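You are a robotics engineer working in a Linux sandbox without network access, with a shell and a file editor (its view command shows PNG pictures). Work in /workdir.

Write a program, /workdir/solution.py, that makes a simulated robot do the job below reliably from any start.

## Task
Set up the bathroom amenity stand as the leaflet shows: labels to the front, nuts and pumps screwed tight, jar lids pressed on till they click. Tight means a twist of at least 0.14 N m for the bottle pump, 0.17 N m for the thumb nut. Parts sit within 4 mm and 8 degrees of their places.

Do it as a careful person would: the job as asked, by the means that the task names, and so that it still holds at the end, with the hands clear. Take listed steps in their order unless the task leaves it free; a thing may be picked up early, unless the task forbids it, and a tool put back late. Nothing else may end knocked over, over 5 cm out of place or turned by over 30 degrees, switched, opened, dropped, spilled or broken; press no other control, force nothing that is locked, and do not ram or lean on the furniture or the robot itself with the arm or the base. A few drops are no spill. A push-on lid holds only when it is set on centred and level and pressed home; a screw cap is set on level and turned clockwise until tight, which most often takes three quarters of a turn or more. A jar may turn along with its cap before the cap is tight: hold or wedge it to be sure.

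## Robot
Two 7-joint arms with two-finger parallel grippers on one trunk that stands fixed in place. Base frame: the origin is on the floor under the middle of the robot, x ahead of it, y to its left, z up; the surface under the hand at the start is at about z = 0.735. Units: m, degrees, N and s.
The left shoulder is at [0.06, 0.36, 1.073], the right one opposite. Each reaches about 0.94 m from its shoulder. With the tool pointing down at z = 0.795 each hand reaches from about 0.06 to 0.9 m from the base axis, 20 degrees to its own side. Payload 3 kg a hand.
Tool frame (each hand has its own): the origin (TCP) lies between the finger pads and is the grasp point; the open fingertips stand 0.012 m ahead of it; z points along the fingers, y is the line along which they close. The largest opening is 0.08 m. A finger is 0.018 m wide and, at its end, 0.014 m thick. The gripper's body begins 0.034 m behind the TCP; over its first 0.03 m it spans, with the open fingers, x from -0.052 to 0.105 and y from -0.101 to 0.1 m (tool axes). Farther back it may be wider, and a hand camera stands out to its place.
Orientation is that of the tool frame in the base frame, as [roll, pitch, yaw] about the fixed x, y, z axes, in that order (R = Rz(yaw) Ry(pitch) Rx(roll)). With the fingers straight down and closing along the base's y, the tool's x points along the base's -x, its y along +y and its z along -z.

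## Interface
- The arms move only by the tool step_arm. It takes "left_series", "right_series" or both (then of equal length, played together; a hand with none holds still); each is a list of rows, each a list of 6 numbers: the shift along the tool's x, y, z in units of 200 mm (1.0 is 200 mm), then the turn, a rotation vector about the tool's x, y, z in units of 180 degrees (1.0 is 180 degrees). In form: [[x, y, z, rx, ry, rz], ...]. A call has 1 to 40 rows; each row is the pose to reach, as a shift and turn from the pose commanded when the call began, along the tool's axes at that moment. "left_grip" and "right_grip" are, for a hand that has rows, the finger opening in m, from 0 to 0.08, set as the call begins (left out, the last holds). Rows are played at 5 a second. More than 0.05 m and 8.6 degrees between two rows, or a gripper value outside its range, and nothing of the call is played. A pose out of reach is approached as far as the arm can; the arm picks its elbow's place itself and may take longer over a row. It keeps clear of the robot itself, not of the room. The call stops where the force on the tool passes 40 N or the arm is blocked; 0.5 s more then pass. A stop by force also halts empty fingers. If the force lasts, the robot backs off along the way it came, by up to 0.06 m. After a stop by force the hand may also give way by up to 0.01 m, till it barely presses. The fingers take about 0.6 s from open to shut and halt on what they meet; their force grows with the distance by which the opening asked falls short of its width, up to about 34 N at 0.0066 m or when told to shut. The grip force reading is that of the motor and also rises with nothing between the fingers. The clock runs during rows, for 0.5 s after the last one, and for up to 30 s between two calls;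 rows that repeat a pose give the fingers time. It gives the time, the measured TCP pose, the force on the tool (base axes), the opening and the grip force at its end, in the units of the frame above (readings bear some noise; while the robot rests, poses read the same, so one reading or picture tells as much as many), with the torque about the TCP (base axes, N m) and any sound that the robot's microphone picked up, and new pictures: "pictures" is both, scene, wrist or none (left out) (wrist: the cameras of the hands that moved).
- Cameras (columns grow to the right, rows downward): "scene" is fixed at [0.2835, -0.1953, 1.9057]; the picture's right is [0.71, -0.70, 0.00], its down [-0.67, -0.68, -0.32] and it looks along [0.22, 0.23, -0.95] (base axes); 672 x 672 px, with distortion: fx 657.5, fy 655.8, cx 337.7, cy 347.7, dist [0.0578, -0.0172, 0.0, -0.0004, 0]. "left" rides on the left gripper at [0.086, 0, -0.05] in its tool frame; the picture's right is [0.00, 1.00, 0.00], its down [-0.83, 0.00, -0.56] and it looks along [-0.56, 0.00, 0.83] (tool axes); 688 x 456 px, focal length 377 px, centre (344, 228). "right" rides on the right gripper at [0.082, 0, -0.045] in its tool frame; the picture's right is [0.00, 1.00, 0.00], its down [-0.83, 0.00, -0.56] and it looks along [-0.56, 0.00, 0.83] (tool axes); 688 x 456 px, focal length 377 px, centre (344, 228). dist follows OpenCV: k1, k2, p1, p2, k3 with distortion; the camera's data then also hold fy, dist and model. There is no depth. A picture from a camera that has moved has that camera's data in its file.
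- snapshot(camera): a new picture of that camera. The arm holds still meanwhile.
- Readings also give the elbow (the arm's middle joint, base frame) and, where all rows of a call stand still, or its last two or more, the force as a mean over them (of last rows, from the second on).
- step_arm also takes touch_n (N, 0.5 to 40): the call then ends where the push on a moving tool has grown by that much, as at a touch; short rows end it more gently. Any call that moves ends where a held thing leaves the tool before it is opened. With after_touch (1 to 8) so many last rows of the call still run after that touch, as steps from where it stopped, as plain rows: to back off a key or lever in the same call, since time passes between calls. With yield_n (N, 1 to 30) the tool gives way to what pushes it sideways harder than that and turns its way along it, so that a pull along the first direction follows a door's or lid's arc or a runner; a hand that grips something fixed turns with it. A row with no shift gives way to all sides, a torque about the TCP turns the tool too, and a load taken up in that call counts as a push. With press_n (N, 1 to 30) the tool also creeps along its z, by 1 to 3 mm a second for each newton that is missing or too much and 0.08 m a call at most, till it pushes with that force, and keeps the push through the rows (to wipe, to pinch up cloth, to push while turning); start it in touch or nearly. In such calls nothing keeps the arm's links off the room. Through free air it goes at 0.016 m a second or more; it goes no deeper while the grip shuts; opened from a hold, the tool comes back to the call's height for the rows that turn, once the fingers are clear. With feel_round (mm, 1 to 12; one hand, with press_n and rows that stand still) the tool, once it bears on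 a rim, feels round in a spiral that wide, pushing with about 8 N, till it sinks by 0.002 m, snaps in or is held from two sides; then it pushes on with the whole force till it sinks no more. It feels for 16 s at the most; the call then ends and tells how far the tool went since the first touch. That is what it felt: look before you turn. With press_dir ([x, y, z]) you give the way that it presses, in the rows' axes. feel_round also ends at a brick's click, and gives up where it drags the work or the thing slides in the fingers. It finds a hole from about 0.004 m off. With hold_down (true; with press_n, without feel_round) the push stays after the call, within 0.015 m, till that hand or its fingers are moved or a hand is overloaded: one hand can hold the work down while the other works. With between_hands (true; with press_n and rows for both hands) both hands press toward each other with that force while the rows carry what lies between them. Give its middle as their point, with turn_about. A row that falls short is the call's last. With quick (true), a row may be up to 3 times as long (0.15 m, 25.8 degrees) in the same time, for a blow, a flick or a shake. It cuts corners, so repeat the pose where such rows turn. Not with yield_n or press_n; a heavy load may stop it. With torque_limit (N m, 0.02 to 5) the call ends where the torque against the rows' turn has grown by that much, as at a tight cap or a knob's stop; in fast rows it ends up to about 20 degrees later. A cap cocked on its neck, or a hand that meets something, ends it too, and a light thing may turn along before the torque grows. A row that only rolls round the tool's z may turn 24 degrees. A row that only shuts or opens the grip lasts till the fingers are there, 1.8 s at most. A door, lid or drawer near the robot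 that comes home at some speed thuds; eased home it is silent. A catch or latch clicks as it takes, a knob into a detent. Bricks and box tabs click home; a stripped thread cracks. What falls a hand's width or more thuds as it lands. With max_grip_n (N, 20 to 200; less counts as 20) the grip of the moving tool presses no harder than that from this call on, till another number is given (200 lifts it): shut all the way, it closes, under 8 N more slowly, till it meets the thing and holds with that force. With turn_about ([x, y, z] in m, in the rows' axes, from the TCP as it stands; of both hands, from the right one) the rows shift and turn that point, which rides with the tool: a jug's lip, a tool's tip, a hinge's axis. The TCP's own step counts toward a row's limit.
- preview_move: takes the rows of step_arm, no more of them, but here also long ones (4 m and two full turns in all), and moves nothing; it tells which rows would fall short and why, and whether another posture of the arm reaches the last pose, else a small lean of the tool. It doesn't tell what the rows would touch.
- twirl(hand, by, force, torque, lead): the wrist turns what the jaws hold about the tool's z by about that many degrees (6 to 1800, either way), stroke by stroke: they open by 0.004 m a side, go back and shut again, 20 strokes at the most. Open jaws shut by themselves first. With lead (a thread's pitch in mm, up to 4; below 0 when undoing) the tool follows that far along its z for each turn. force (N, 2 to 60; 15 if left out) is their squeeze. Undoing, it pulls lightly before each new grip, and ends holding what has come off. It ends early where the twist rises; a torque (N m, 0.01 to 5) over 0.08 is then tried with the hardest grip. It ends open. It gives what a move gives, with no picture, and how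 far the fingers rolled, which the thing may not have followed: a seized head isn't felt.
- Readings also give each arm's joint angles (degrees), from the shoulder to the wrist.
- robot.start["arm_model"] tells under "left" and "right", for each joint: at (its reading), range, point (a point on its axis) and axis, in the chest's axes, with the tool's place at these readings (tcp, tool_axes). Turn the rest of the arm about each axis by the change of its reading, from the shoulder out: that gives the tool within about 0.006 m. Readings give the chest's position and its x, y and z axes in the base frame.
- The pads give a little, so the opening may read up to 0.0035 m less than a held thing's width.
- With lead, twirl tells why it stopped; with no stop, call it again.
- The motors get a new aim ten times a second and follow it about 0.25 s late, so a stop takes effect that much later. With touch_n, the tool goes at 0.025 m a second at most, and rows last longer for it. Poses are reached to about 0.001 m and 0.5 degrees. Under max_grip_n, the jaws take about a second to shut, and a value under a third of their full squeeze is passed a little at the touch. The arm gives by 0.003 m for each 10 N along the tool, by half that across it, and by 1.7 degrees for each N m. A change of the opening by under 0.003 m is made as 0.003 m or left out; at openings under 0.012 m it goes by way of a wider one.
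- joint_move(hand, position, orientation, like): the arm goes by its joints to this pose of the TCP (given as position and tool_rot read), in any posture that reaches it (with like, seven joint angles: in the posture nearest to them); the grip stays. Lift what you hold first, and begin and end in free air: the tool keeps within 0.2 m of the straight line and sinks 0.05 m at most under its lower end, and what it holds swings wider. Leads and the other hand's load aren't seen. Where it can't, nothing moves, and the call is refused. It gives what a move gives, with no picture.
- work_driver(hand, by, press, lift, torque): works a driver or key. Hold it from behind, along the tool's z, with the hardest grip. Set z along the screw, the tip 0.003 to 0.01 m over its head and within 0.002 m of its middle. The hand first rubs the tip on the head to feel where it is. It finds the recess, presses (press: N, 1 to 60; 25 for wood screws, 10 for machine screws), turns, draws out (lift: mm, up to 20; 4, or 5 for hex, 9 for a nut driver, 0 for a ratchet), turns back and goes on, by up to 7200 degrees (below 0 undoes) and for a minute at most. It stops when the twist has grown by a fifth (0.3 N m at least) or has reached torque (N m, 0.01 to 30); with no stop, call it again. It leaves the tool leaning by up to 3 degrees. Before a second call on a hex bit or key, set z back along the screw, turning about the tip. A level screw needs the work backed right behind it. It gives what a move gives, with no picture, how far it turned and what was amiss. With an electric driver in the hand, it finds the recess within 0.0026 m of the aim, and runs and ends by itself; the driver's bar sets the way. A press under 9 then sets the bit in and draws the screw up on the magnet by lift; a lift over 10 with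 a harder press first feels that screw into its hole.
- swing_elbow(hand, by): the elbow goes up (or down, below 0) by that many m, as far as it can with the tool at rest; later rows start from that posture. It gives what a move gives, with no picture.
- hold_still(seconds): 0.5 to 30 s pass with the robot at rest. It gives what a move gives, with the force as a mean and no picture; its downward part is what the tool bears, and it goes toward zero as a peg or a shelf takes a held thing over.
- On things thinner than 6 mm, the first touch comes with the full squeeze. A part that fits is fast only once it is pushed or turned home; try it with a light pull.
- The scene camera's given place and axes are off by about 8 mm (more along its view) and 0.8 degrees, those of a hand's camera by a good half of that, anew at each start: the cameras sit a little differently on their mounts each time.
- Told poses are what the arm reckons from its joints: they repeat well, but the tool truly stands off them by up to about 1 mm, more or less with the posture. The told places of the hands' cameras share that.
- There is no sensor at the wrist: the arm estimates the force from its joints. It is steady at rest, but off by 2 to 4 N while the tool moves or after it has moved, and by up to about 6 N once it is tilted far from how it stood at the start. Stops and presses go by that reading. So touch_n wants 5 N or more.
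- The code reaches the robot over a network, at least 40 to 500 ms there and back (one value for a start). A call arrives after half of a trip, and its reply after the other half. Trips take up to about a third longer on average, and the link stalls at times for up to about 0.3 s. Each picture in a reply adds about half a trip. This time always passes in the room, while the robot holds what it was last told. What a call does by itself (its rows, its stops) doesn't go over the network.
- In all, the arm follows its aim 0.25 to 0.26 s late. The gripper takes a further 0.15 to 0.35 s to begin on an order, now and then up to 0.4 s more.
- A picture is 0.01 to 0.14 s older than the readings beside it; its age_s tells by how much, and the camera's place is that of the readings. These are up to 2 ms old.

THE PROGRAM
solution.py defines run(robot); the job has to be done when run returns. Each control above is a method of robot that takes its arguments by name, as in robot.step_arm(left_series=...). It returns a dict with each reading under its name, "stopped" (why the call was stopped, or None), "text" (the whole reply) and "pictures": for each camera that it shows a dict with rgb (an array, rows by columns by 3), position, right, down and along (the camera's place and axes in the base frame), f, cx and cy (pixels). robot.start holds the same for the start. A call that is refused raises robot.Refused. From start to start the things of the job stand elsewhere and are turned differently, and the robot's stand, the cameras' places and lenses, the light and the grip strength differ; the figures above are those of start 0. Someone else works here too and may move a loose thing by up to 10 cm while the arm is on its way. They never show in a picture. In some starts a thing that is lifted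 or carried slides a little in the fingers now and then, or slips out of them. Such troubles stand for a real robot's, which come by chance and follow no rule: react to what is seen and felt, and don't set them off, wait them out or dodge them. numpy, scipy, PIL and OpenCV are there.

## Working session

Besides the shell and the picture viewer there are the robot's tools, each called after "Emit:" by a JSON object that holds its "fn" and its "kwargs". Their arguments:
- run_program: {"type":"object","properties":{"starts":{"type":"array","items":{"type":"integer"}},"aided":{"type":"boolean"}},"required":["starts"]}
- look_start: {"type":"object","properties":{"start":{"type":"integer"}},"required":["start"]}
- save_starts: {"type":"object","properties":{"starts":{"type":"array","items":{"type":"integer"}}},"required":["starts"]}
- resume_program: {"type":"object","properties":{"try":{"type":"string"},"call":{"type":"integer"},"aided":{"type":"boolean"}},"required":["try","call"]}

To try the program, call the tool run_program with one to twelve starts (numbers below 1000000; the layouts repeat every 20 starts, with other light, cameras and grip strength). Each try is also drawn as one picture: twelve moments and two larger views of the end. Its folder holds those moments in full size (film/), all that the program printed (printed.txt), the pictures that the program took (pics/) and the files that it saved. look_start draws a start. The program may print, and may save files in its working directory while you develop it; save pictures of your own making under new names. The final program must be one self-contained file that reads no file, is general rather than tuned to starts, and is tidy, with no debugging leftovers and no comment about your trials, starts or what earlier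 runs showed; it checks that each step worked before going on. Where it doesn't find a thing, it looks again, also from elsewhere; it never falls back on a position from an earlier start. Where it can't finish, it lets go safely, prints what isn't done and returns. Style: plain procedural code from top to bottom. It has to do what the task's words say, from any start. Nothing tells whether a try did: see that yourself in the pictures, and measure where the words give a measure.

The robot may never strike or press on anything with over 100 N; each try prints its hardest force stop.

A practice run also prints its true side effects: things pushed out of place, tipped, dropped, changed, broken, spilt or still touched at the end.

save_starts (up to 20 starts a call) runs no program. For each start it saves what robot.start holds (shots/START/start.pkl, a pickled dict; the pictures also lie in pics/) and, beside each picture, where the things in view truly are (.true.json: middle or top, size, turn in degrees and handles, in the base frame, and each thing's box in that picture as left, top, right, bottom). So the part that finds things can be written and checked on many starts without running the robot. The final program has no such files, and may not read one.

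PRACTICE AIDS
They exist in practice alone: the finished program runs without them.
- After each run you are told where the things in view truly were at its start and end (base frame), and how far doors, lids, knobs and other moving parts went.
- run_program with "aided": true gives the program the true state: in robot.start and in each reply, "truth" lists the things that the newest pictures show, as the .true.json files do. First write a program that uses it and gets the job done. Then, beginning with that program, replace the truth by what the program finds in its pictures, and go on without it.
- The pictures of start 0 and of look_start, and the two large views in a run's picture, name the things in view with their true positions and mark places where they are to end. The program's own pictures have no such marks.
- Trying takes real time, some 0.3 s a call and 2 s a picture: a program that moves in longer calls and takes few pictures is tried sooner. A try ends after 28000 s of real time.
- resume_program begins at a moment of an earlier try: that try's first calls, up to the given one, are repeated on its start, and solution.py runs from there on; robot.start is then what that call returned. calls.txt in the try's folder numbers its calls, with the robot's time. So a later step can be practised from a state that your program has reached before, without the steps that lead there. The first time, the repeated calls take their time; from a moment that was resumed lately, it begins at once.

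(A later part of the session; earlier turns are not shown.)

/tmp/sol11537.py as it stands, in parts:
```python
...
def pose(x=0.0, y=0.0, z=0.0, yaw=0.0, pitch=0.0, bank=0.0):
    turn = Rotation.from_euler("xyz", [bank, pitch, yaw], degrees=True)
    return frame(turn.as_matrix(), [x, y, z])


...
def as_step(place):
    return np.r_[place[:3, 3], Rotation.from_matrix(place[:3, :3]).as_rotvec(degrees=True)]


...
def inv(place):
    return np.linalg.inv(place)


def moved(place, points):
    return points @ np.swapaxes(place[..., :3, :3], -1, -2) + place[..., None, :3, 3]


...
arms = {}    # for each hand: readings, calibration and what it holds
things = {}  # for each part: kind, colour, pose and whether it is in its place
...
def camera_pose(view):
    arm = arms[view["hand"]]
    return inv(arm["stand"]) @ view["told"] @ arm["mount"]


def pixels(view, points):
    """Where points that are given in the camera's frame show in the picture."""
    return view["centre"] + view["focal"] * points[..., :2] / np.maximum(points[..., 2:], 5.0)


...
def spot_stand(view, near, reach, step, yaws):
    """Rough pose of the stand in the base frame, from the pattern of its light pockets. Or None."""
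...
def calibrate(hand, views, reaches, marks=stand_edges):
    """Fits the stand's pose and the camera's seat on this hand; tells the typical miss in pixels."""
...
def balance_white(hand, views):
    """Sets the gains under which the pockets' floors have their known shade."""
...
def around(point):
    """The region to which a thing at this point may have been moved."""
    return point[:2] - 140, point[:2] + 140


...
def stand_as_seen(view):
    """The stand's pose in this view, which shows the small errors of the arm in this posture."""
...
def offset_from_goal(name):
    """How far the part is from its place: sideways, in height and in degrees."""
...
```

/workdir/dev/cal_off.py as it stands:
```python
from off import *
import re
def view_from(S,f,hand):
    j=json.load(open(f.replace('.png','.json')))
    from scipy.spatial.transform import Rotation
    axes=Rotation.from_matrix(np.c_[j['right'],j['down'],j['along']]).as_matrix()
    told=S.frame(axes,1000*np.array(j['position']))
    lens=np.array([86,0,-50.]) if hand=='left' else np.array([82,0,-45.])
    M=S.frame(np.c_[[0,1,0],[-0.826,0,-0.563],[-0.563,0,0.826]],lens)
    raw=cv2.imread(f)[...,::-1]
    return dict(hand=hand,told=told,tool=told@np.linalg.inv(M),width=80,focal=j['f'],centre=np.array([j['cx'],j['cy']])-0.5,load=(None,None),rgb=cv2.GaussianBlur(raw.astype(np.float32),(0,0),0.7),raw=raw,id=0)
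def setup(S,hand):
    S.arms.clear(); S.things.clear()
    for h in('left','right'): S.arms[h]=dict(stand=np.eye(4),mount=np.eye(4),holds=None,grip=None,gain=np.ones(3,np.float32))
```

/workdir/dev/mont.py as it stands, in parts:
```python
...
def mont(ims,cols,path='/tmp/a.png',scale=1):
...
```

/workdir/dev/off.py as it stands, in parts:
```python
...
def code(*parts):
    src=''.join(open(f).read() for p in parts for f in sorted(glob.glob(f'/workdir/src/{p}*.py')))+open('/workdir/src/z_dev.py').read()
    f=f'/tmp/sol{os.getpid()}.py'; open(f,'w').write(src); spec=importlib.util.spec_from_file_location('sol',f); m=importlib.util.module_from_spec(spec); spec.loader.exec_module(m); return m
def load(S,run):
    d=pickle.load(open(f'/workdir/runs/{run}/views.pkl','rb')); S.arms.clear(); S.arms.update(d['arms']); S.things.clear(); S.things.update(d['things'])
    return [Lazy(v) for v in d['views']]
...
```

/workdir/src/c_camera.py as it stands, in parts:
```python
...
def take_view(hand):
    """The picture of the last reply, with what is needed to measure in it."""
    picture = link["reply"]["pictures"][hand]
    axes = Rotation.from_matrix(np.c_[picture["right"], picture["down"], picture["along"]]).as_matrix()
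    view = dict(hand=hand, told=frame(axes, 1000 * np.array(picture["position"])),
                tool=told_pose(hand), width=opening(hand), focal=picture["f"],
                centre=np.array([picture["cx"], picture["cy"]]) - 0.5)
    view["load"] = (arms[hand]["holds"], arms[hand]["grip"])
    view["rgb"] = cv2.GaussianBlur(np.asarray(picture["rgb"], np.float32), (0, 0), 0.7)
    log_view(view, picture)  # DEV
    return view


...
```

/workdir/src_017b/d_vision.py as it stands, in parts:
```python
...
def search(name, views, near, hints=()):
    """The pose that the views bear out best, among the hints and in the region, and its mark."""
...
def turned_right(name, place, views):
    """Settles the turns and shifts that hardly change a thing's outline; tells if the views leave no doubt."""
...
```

View /tmp/a.png

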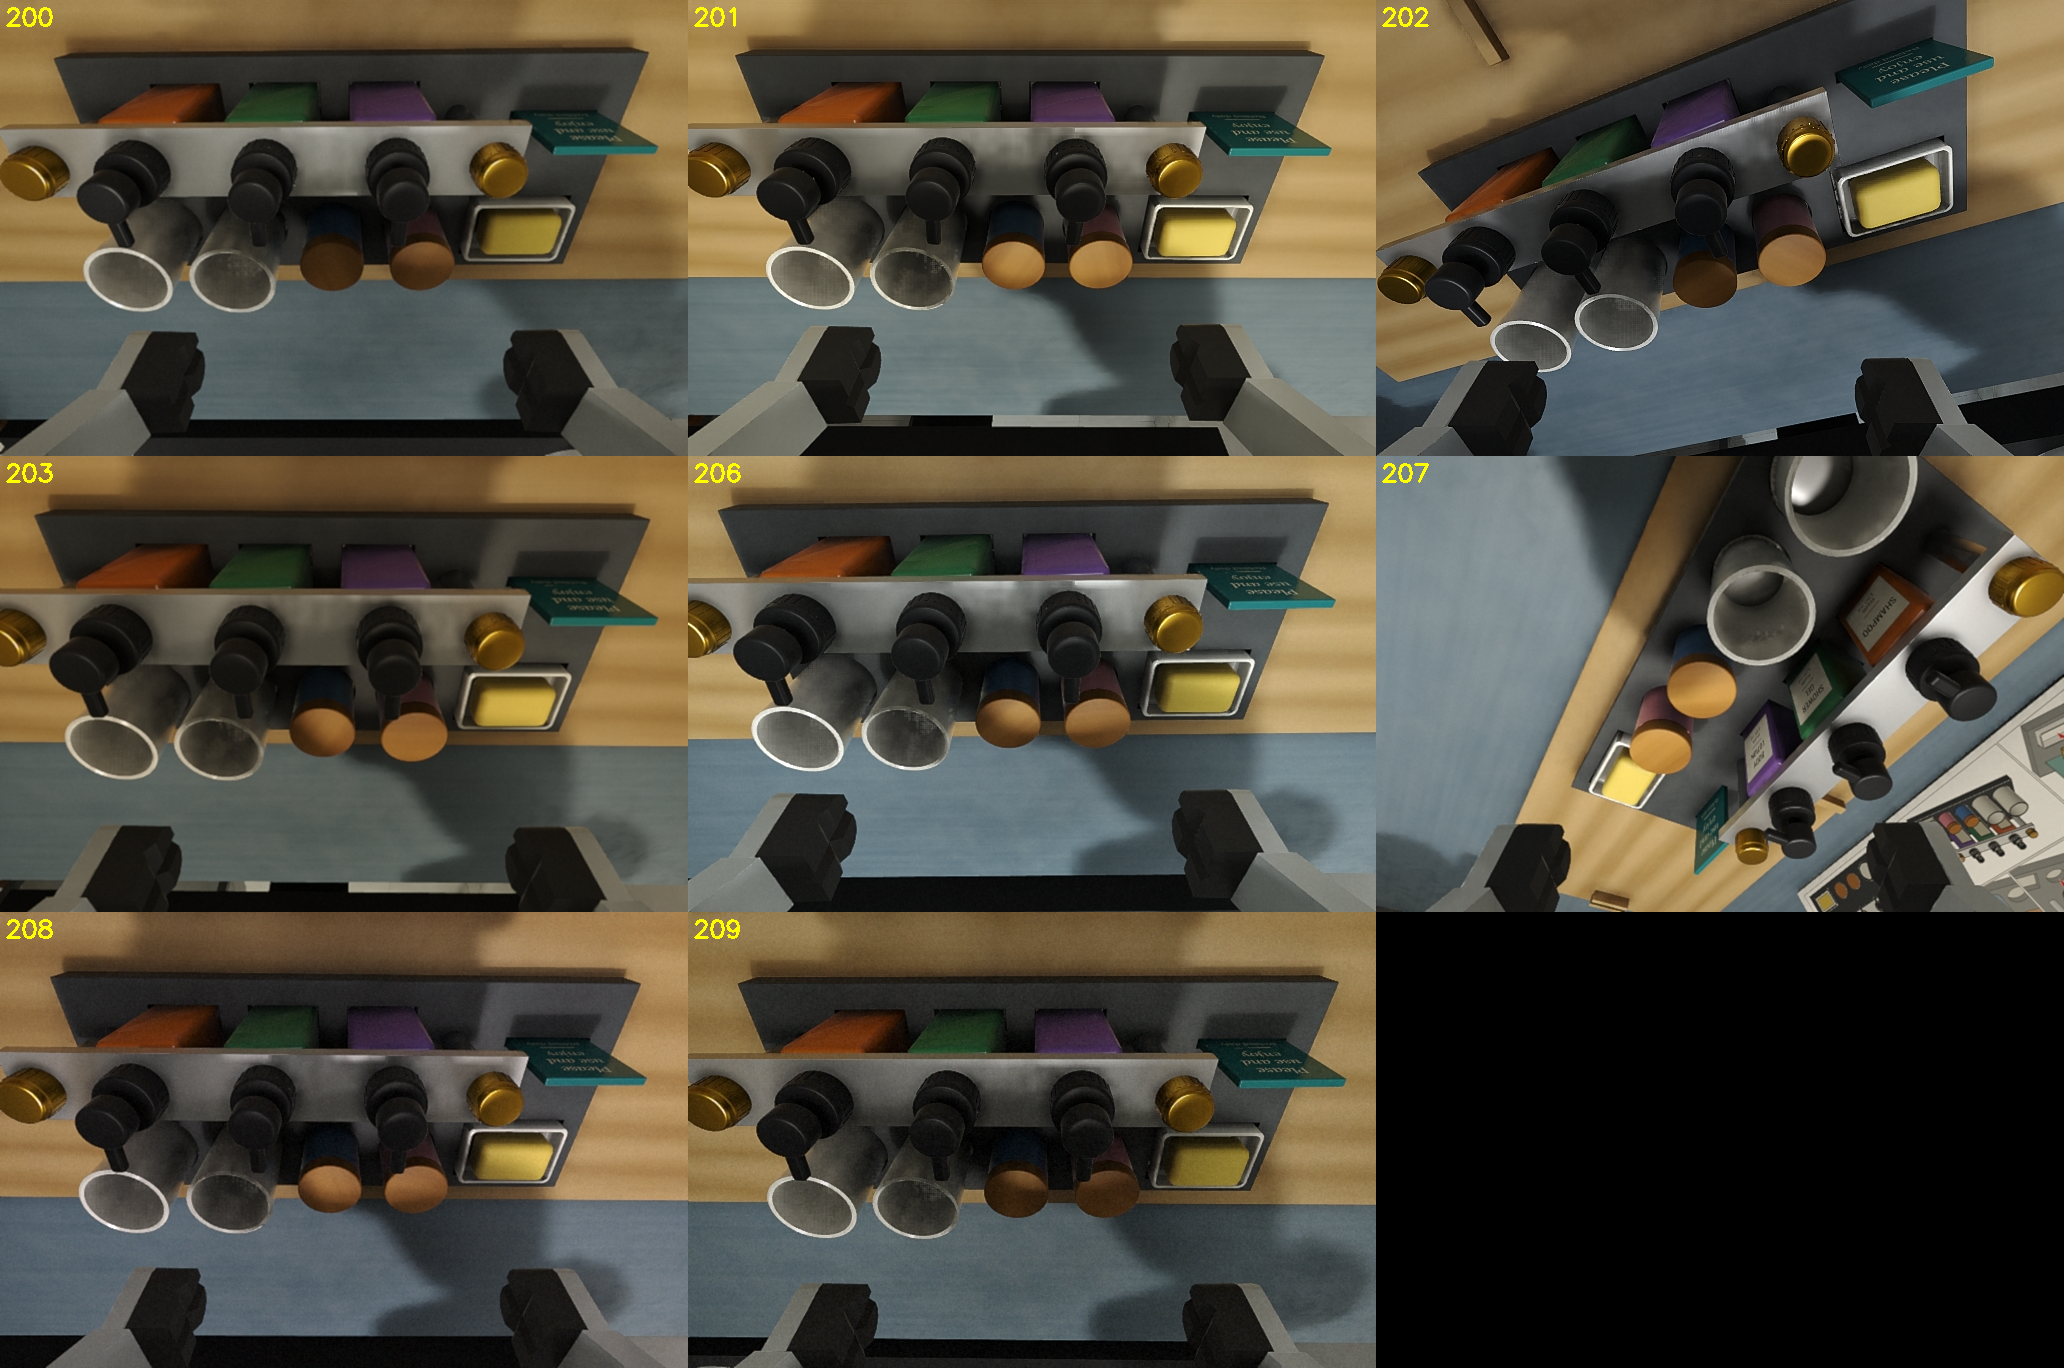

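```bash
cd /workdir/dev; python3 - <<'E'
from off import *
fs=sorted(glob.glob(f'/workdir/runs/017_start207/pics/*.png'),key=lambda f:int(os.path.basename(f).split('_')[0]))
print(len(fs))
sel=[]
for f in fs:
    im=cv2.imread(f)[...,::-1].astype(int)
    teal=((im[...,1]>1.6*im[...,0]+8)&(np.abs(im[...,1]-im[...,2])<0.22*im[...,1])&(im[...,1]>35))
    if teal[200:,200:490].sum()>1500: sel.append(f)
print([os.path.basename(f)[:-4] for f in sel])
ims=[]
for f in sel[:30]:
    im=np.ascontiguousarray(cv2.imread(f)[...,::-1]); cv2.putText(im,os.path.basename(f),(5,35),0,1.2,(255,255,0),3); ims.append(im)
mont(ims,5,scale=0.55)
E
grep -n "sign" ../src/*.py | cut -c1-200
```

```text
220
['694_right', '704_right', '721_right', '726_right', '731_right', '736_right', '741_right', '758_right', '779_right', '786_right', '838_left', '891_right']
../src/a_shapes.py:77:    x = np.sign(np.cos(t)) * (a - corner) + corner * np.cos(t)
../src/a_shapes.py:78:    y = np.sign(np.sin(t)) * (b - corner) + corner * np.sin(t)
../src/a_shapes.py:193:    "sign": dict(
../src/a_shapes.py:245:              sign=[(patch(2.4 * way[0], range(-10, 11, 2), (61, 62.5, 64)),
../src/a_shapes.py:288:    ("sign", "sign", "teal", (45.4, -138.2, FLOOR), None),
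../src/a_shapes.py:300:SEATS = dict(bottle=(0, 10.5), bar=(0, 21), nut=(6.4, 3), pump=(9.5, 76), sign=(0, 10.5), jar=(0, 10.5),
../src/a_shapes.py:305:HOLDERS = dict(bar=[pose(155, 0, 21)], sign=[pose(35, -405, BOARD, 90)],
../src/b_arm.py:174:        sign = 1 if hand == "left" else -1
../src/b_arm.py:176:                           sign * arm["wring"], joints[5], sign * arm["roll"]])
../src/c_camera.py:165:            sides = [(sign, t) for sign in (1, -1) for t in steps]
../src/c_camera.py:180:    points, outward, sign = found[:, :3], found[:, 3:6], found[:, 6:]
../src/c_camera.py:184:    normals *= np.sign(dot(beyond - spots, normals))[:, None]
../src/c_camera.py:186:    offset, height = peaks(offsets, slopes(colours).mean(2) * sign)
../src/e_plan.py:4:LEANS = dict(nut=2, lid=2, pump=70, sign=70)
../src/e_plan.py:228:    kind, up, thin = things[name]["kind"], place[2, :3], things[name]["kind"] in ("pump", "sign")
../src/e_plan.py:233:        yield 0, ends, SEATS[kind][1] + 3.5 * (kind == "sign"), False
../src/e_plan.py:234:    if not thin or kind == "sign" and up[2] < 0.7:
../src/f_parts.py:145:    x, y, yaw = np.sign(drift) * np.maximum(np.abs(drift) - [0.5, 0.5, 0.1], 0)
../src/h_main.py:78:        if thing["kind"] in ("sign", "jar", "lid", "mug", "dish", "soap") and chosen:
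../src/z_torture.py:14:        if _rng.random() < dict(bar=1, pump=0.6, sign=0.7, lid=0.9).get(things[name]["kind"], 0):
```

View /tmp/a.png

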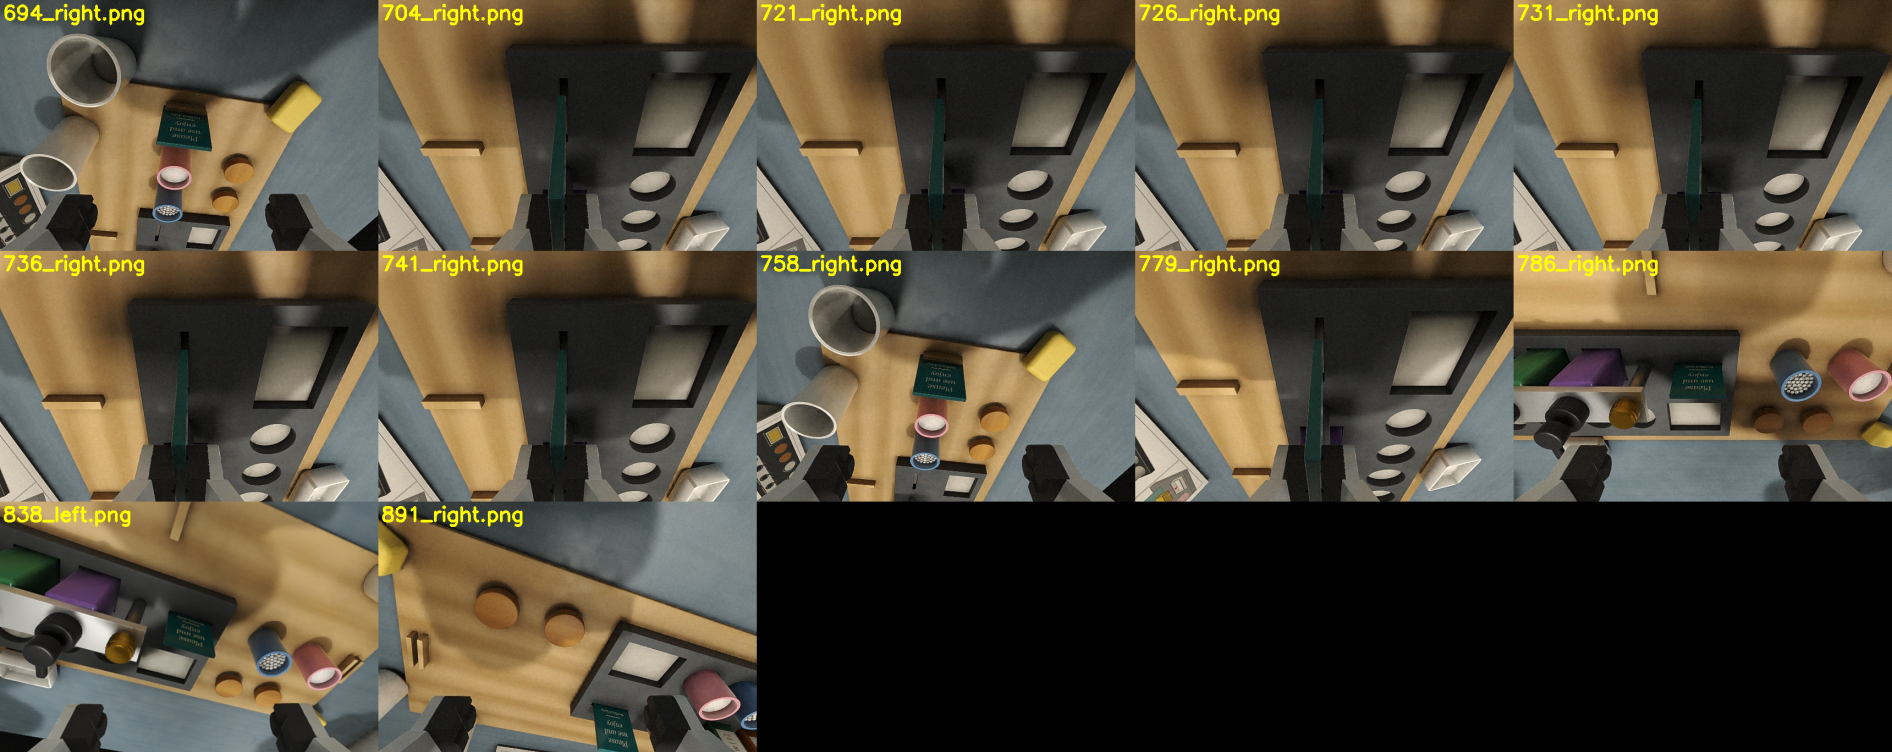

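```bash
cd /workdir; ls runs/017_start207/pics | grep png | awk -F_ '$1>=680 && $1<=800' | tr '\n' ' '; sed -n 690,790p runs/017_start207/calls.txt | awk '{printf "%s:%s%s ", $1,$2,($4=="joint_move"?"J":"")}'; echo; sed -n 190,206p src/a_shapes.py; sed -n 296,312p src/a_shapes.py; grep -h -A0 "in hand sign\|lowered sign\|felt sign" runs/01[0-6]*/printed.txt | cut -c1-140 | tail -70
```

```text
682_left.png 686_left.png 691_right.png 694_right.png 697_right.png 704_right.png 708_right.png 711_right.png 714_right.png 721_right.png 726_right.png 731_right.png 736_right.png 741_right.png 749_right.png 753_right.png 755_right.png 758_right.png 761_right.png 767_right.png 769_right.png 771_right.png 779_right.png 783_right.png 786_right.png 792_left.png 798_left.png 690:1515.1 691:1518.6 692:1521.1 693:1522.9 694:1526.2 695:1527.3J 696:1528.4 697:1531.6 698:1532.8J 699:1533.8 700:1538.7 701:1542.2 702:1543.5J 703:1544.9J 704:1546.0 705:1548.7 706:1549.7 707:1552.7 708:1553.7 709:1555.3 710:1559.3 711:1560.5 712:1564.0 713:1567.5 714:1568.8J 715:1570.0J 716:1571.2 717:1573.2 718:1577.7 719:1578.7 720:1582.1 721:1585.9 722:1587.1J 723:1588.1 724:1594.2 725:1595.6 726:1596.7 727:1600.7 728:1602.6J 729:1603.7 730:1605.2 731:1609.3 732:1610.5 733:1614.1 734:1614.9 735:1616.0 736:1618.0 737:1619.7 738:1621.1 739:1622.3 740:1623.4 741:1625.5 742:1626.9 743:1628.4 744:1629.6 745:1630.6 746:1632.7 747:1634.2 748:1635.7 749:1636.9 750:1637.9 751:1640.0 752:1641.7 753:1643.1 754:1644.3 755:1645.4 756:1647.4 757:1650.6 758:1667.8 759:1669.6 760:1670.9 761:1674.3 762:1675.5 763:1679.0 764:1680.2 765:1688.9 766:1692.8 767:1693.8 768:1697.2 769:1699.8 770:1700.8 771:1704.3 772:1705.6J 773:1706.6 774:1713.7 775:1714.8 776:1715.9J 777:1717.0 778:1719.8 779:1721.5 780:1725.3 781:1726.5J 782:1727.5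 783:1731.0 784:1732.2J 785:1733.4 786:1735.0 787:1739.1 788:1740.9 789:1744.3 790:1747.0 
        + [(pose(0, 0, 18.5, yaw, 0, 90) @ grip, width, cost) for yaw in ROUND
           for grip, width, cost in grips(37, [17], (0, 180), SLIGHT[:3], 4.0)],
        yaws=[-4], rests=[ON_ITS_SIDE[0] @ pose(yaw=yaw) for yaw in ROUND[::2]], settle=0),
    "sign": dict(
        solids=[stack((0, 2.4, 27.5, 0, 4), (74, 2.4, 27.5, 0, 4))],
        lines=[(CARD + 2.4 * way, way) for way in (AHEAD, -AHEAD)],
        blocks=[block(-2.4, 2.4, -27.5, 27.5, 0, 74)],
        grips=grips(4.8, [68], (90, 270), SLIGHT) + grips(55, [62, 50], (0, 180), STEEP, 1.0, (0, 11))
        + grips(4.8, [50], (90, 270), (45, -45, 56, -56), 1.0, (21,))
        + [(pose(yaw=yaw) @ pose(-1.6, 0, z, 0, lean) @ DOWN @ pose(-9, 0, -12.5, flip), 55, 1.0)
           for yaw in (0, 180) for z in (60, 67, 46) for lean in (40, 47, 56, 68, 90) for flip in (0, 180)],
        yaws=[0, 180], rests=ON_ITS_SIDE[:1], settle=0),
    "jar": dict(
        solids=[stack((0, 21), (1.2, 22), (52, 22.1))],
        lines=[(ring(52, 18.8), UP), (ring(52, 22.1), UP)],
        blocks=[rod(22, 0, 52)],
        grips=grips(44, [44, 50, 30], ROUND, STEEP) + grips(44, [22, 10], ROUND, BELOW),
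    ("soap", "soap", "yellow", (-45, -132.2, FLOOR + 8.2), "soap dish"),
]

# For each kind: how far over its place it is let go or starts to screw, and how deep it is in by then.
SEATS = dict(bottle=(0, 10.5), bar=(0, 21), nut=(6.4, 3), pump=(9.5, 76), sign=(0, 10.5), jar=(0, 10.5),
             lid=(0, 6.5), mug=(0, 10.5), dish=(0, 10.5), soap=(5.3, 13))
CAPS = ("nut", "pump", "lid")

# Where the holders beside the stand would have their parts; these are the first poses to be checked.
HOLDERS = dict(bar=[pose(155, 0, 21)], sign=[pose(35, -405, BOARD, 90)],
               pump=[pose(145, y, 90) for y in (261, 323, 385)])

# ---------------------------------------------------------------- state

arms = {}    # for each hand: readings, calibration and what it holds
things = {}  # for each part: kind, colour, pose and whether it is in its place
link = {}    # the robot and its last reply
```

```bash
cd /workdir/dev; python3 - <<'E'
from off import *
ims=[]
for n in (697,704,708,711,714,721,741,749,753,755,761,767,769,771,779,783):
    f=f'/workdir/runs/017_start207/pics/{n}_right.png'
    j=json.load(open(f.replace('png','json'))); print(n,j['position'],j['along'])
    im=np.ascontiguousarray(cv2.imread(f)[...,::-1]); im=np.clip(255*(im/255.)**0.6,0,255).astype(np.uint8); cv2.putText(im,os.path.basename(f),(5,35),0,1.2,(255,255,0),3); ims.append(im)
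mont(ims,4,scale=0.7)
E
ls /workdir/runs/015_start160; grep -h "in hand sign\|lowered sign\|felt sign" /workdir/runs/01[0-5]*/log.txt | cut -c1-140 | tail -70
```

```text
697 [0.5835, -0.3262, 0.9224] [0.5643, -0.004, -0.8256]
704 [0.6803, -0.1459, 0.9083] [0.0076, 0.5615, -0.8274]
708 [0.6803, -0.1469, 0.9292] [0.0057, 0.5715, -0.8206]
711 [0.8157, -0.0607, 0.9876] [-0.5585, -0.0025, -0.8295]
714 [0.6793, -0.1465, 0.9348] [0.0112, 0.5629, -0.8265]
721 [0.6805, -0.1463, 0.91] [0.0043, 0.5599, -0.8286]
741 [0.6807, -0.1464, 0.9101] [0.0057, 0.5518, -0.8339]
749 [0.5839, -0.3278, 0.9054] [0.5525, -0.0058, -0.8336]
753 [0.5839, -0.3273, 0.9305] [0.5377, 0.0047, -0.8431]
755 [0.5331, -0.3267, 0.9844] [0.5671, 0.0009, -0.8237]
761 [0.8043, -0.327, 0.9848] [-0.5604, -0.0026, -0.8283]
767 [0.6456, -0.1932, 0.9844] [0.0999, -0.555, -0.8258]
769 [0.5236, -0.2042, 0.933] [0.6035, -0.5118, -0.6115]
771 [0.5797, -0.3168, 0.9116] [0.6494, -0.0497, -0.7588]
779 [0.6798, -0.1519, 0.8987] [0.0086, 0.6494, -0.7603]
783 [0.6801, -0.1507, 0.9206] [0.0097, 0.643, -0.7658]
calls.txt
film
film.png
log.txt
pics
post.txt
printed.txt
solution.py
state_00.pkl
state_01.pkl
state_02.pkl
state_03.pkl
state_04.pkl
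state_05.pkl
state_06.pkl
state_07.pkl
state_08.pkl
state_09.pkl
state_10.pkl
state_11.pkl
state_12.pkl
state_13.pkl
state_14.pkl
views.pkl
lowered sign -1.216
in hand sign 0.947 0.947 [ 0.09  0.04  0.02 -0.06  0.24  0.46] view 124
lowered sign 0.172
in hand sign 0.869 0.869 [ 0.3   0.06 -0.02  0.08  0.45  0.24] view 110
lowered sign -0.293
in hand sign 0.89 0.89 [-0.33  0.16 -0.12 -0.37  0.03  0.25] view 313
lowered sign 9.683
felt sign -1.617 [-0.55 -2.82 -1.62]
in hand sign 0.885 0.885 [-0.37  0.24 -0.1  -0.09 -0.45  1.07] view 119
lowered sign 0.921
in hand sign 0.827 0.827 [-0.02  0.69 -0.08  0.13  0.02  1.14] view 101
lowered sign -0.422
in hand sign 0.901 0.901 [-0.28  0.33 -0.09 -0.8  -0.09  0.5 ] view 109
lowered sign -0.355
in hand sign 0.71 0.71 [ 0.06 -0.47 -0.03 -0.15  0.18 -0.5 ] view 112
lowered sign -0.586
in hand sign 0.819 0.819 [-0.03 -0.14 -0.03 -0.19  0.   -0.2 ] view 120
lowered sign 0.433
in hand sign 0.886 0.886 [-0.29  0.12 -0.12 -0.08 -0.49  0.68] view 430
lowered sign -0.02
in hand sign 0.544 0.852 [  1.6    0.03 -10.34  -0.18  -0.9    0.16] view 435
in hand sign 0.841 0.841 [-0.1  -0.02 -0.07  0.03  0.   -0.05] view 436
lowered sign 1.499
in hand sign 0.685 0.891 [-1.53  0.35 14.24 -1.18 -0.66  1.21] view 440
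in hand sign 0.888 0.888 [-0.02 -0.21  0.12 -0.15  0.11 -0.36] view 441
lowered sign 1.391
in hand sign 0.932 0.932 [-0.61  0.14 -0.65 -0.39 -0.05  0.64] view 212
lowered sign -0.066
in hand sign 0.879 0.879 [-0.47  0.39 -0.95 -0.54 -0.05 -0.46] view 216
lowered sign 0.509
in hand sign 0.683 0.683 [-1.18 -0.38 -0.23  0.17 -0.48  0.75] view 271
lowered sign 13.519
in hand sign 0.826 0.826 [-0.68  0.28 -0.12  0.12 -0.13 -1.41] view 272
lowered sign 0.912
lowered sign -0.212
in hand sign 0.933 0.933 [ 0.15  0.52 -0.47 -0.51  0.32 -0.45] view 277
lowered sign 0.315
in hand sign 0.888 0.888 [-0.11  0.01 -0.01 -0.06  0.17  0.36] view 317
lowered sign 0.309
in hand sign 0.603 0.866 [-3.79 -0.59 -3.47  0.27 -5.03 -1.37] view 324
in hand sign 0.744 0.744 [ 0.03 -0.23 -0.02 -0.09  0.26  0.01] view 325
lowered sign 11.939
felt sign 11.436 [ 1.37  1.93 11.44]
in hand sign 0.731 0.731 [-0.02 -0.03 -0.01  0.05 -0.1  -0.13] view 326
lowered sign 10.931
felt sign 10.229 [ 1.    1.18 10.23]
in hand sign 0.746 0.746 [ 0.09 -0.    0.01  0.28  0.21 -0.79] view 327
lowered sign 10.455
felt sign 9.654 [0.75 0.31 9.65]
in hand sign 0.832 0.832 [-0.02  0.21 -0.   -0.13 -0.05 -0.29] view 328
lowered sign 16.307
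in hand sign 0.864 0.864 [ 0.16  0.85  0.05 -0.59  0.59  1.22] view 329
lowered sign 3.648
in hand sign 0.788 0.788 [-0.24  0.31 -0.06  0.02 -0.27  1.63] view 337
lowered sign -0.513
in hand sign 0.678 0.917 [-2.33  0.01  0.14 -0.67  8.63  0.26] view 105
in hand sign 0.851 0.851 [ 0.01 -0.52 -0.03 -0.27 -0.08 -0.3 ] view 106
lowered sign 1.809
in hand sign 0.749 0.749 [ 0.2   0.1  -0.02 -0.22  0.34  0.66] view 111
lowered sign -0.6
in hand sign 0.79 0.79 [ 0.26  0.02 -0.01 -0.35  0.07  0.78] view 115
lowered sign 15.708
in hand sign 0.646 0.787 [ 0.76 -0.01  3.65 -0.18 -1.78 -0.41] view 116
in hand sign 0.771 0.771 [0.01 0.13 0.04 0.23 0.04 0.17] view 117
lowered sign 1.087
in hand sign 0.747 0.869 [ 2.66  0.09  3.57 -0.46 -1.18  0.53] view 121
in hand sign 0.823 0.823 [ 0.1  -0.03  0.05 -0.1   0.04 -0.34] view 122
lowered sign 0.63
in hand sign 0.81 0.81 [ 0.27  0.02 -0.17 -0.14  0.12 -0.88] view 176
lowered sign -0.491
```

View /tmp/a.png

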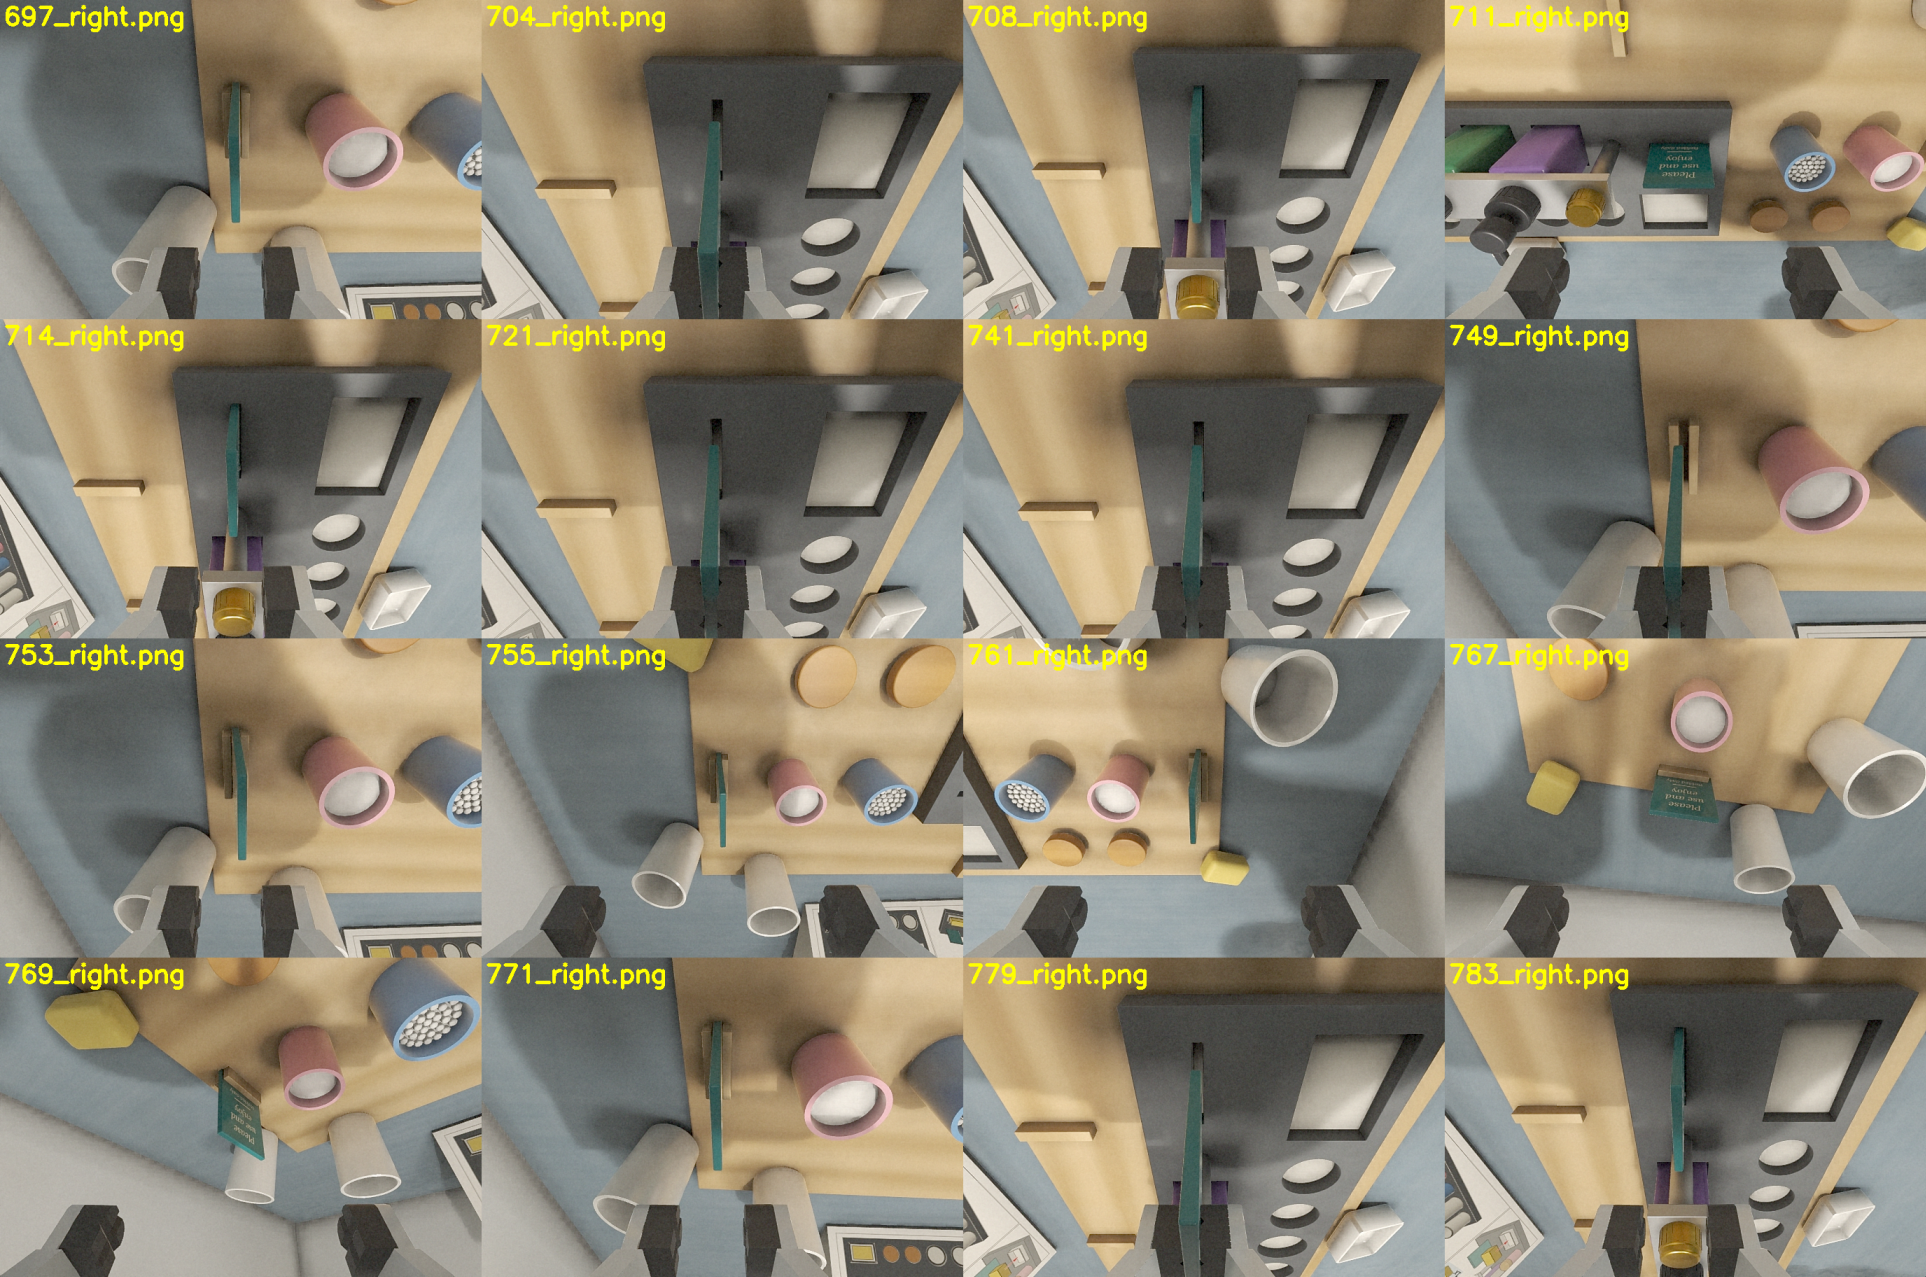

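```bash
cd /workdir/dev; cat > t_207.py <<'E'
from cal_off import *
S=code(*'abcdefgh'); S.log=lambda *a:None
r='/workdir/runs/017_start207'
P={h:sorted(glob.glob(f'{r}/pics/*_{h}.png'))[1:] for h in('left','right')}
setup(S,'left'); st=S.spot_stand(view_from(S,P['left'][0],'left'),S.pose(625,0,735),(225,350),4,range(-20,21,2))
h='right'; V=[view_from(S,f,h) for f in P[h][:5]]; S.arms[h]['stand']=st
S.calibrate(h,V,(50,),S.stand_pockets); S.calibrate(h,V,(16,12,8,5,3,2,2)); S.balance_white(h,V); print(S.as_step(S.arms[h]['mount']).round(2))
for name,kind,colour,goal,base in S.PARTS:
    S.things[name]=dict(kind=kind,colour=colour,goal=S.pose(*goal),base=base,pose=S.pose(*goal) if kind in('bottle','bar','nut','pump','sign') else None,done=kind in('bottle','bar','nut','pump'),fell=False)
def v(n,w):
    x=view_from(S,f'{r}/pics/{n}_right.png','right'); x['width']=w; return x
g=S.things['sign']['goal']; ims=[]
for vs in ([v(708,30),v(711,80)],[v(708,30),v(711,80),v(714,30)],[v(783,30),v(786,80)]):
    for x in vs: print(' stand seen',S.as_step(S.stand_as_seen(x)).round(2))
    m,p=S.search('sign',vs,S.around(g[:3,3]),[g]); p2,sure=S.turned_right('sign',p,vs)
    S.things['sign']['pose']=p2; print(m,sure,S.as_step(S.inv(g)@p2).round(1),np.round(S.offset_from_goal('sign'),1)); S.things['sign']['pose']=g
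    if len(vs)==2:
      for x in vs:
        im=np.clip(255*(x['raw']/255.)**0.6,0,255).astype(np.uint8); im=cv2.resize(im,None,fx=4,fy=4,interpolation=cv2.INTER_CUBIC)
        for pl,c in((p2,(255,0,0)),(g,(255,255,0))):
            for s in(1,-1):
                q=S.pixels(x,S.moved(S.inv(S.camera_pose(x))@pl,S.CARD+[2.4*s,0,0])); cv2.polylines(im,[((q+.5)*4).astype(np.int32)],True,c,1)
        c=((q.mean(0))*4).astype(int); ims.append(im[max(c[1]-450,0):c[1]+550,max(c[0]-250,0):c[0]+250])
mont(ims,4)
E
OMP_NUM_THREADS=1 python3 t_207.py; grep -n "^def \|^[A-Z_]* =" ../src/d_vision.py
```

```text
[ 4.23  1.21  4.06  0.4  -0.08  0.18]
 stand seen [-0.18 -0.18  0.04  0.01  0.12 -0.12]
 stand seen [ 0.51 -0.    0.02 -0.04  0.02 -0.06]
0.8860524504791867 True [ 0.2 -0.6  4.1 -0.  -0.5 -0. ] [0.6 4.1 0.5]
 stand seen [-0.18 -0.18  0.04  0.01  0.12 -0.12]
 stand seen [ 0.51 -0.    0.02 -0.04  0.02 -0.06]
 stand seen [-0.2  -0.37 -0.25  0.01  0.1  -0.09]
0.8934643754739939 True [-0.1 -0.5 -0.1 -0.  -0.  -0. ] [ 0.5 -0.1  0. ]
 stand seen [-0.11 -0.08 -0.22  0.    0.09 -0.1 ]
 stand seen [ 0.32 -0.21 -0.2  -0.04  0.06 -0.03]
0.9110606845875768 True [ 0.3 -0.6  4.3 -0.  -0.6 -0.2] [0.6 4.3 0.6]
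5:COLOURS = [
22:SHAPE_DATA = {}
25:def shape_data(kind):
45:def middle_of(kind, place):
49:def colour_map(view, colour):
67:def outline(view, kind, place, screen):
102:def edge_matches(view, kind, place, screen, reach):
115:def fit_pose(name, place, views, reaches, sigma=(20, 20, 20, 20, 20, 20), anchor=None):
149:def agreement(name, place, view):
165:def support(name, place, views):
171:def is_round(kind):
175:def tipped(up):
181:def levelled(kind, place, limit):
189:def unspun(kind, place):
196:def lowest(kind, place):
200:def height_over_ground(name, place):
215:def refine(name, place, views, reaches=(8, 6, 4, 3, 2)):
233:def colour_seeds(name, views, near, count):
270:def colour_poses(name, seed, views, anyhow):
318:def edge_map(view):
326:def stroke_marks(kind, places, view, blur):
345:def stroke_poses(name, views, near):
367:def best_views(views, point, name, count=4):
381:def guesses(name, views, near):
393:def search(name, views, near, hints=()):
406:def misfit(name, place):
418:def face_label(name, place, views):
438:def ends_shown(name, place, view):
459:def right_way_up(name, place, views):
469:def nozzle_shown(name, place, view):
475:def turned_right(name, place, views):
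```

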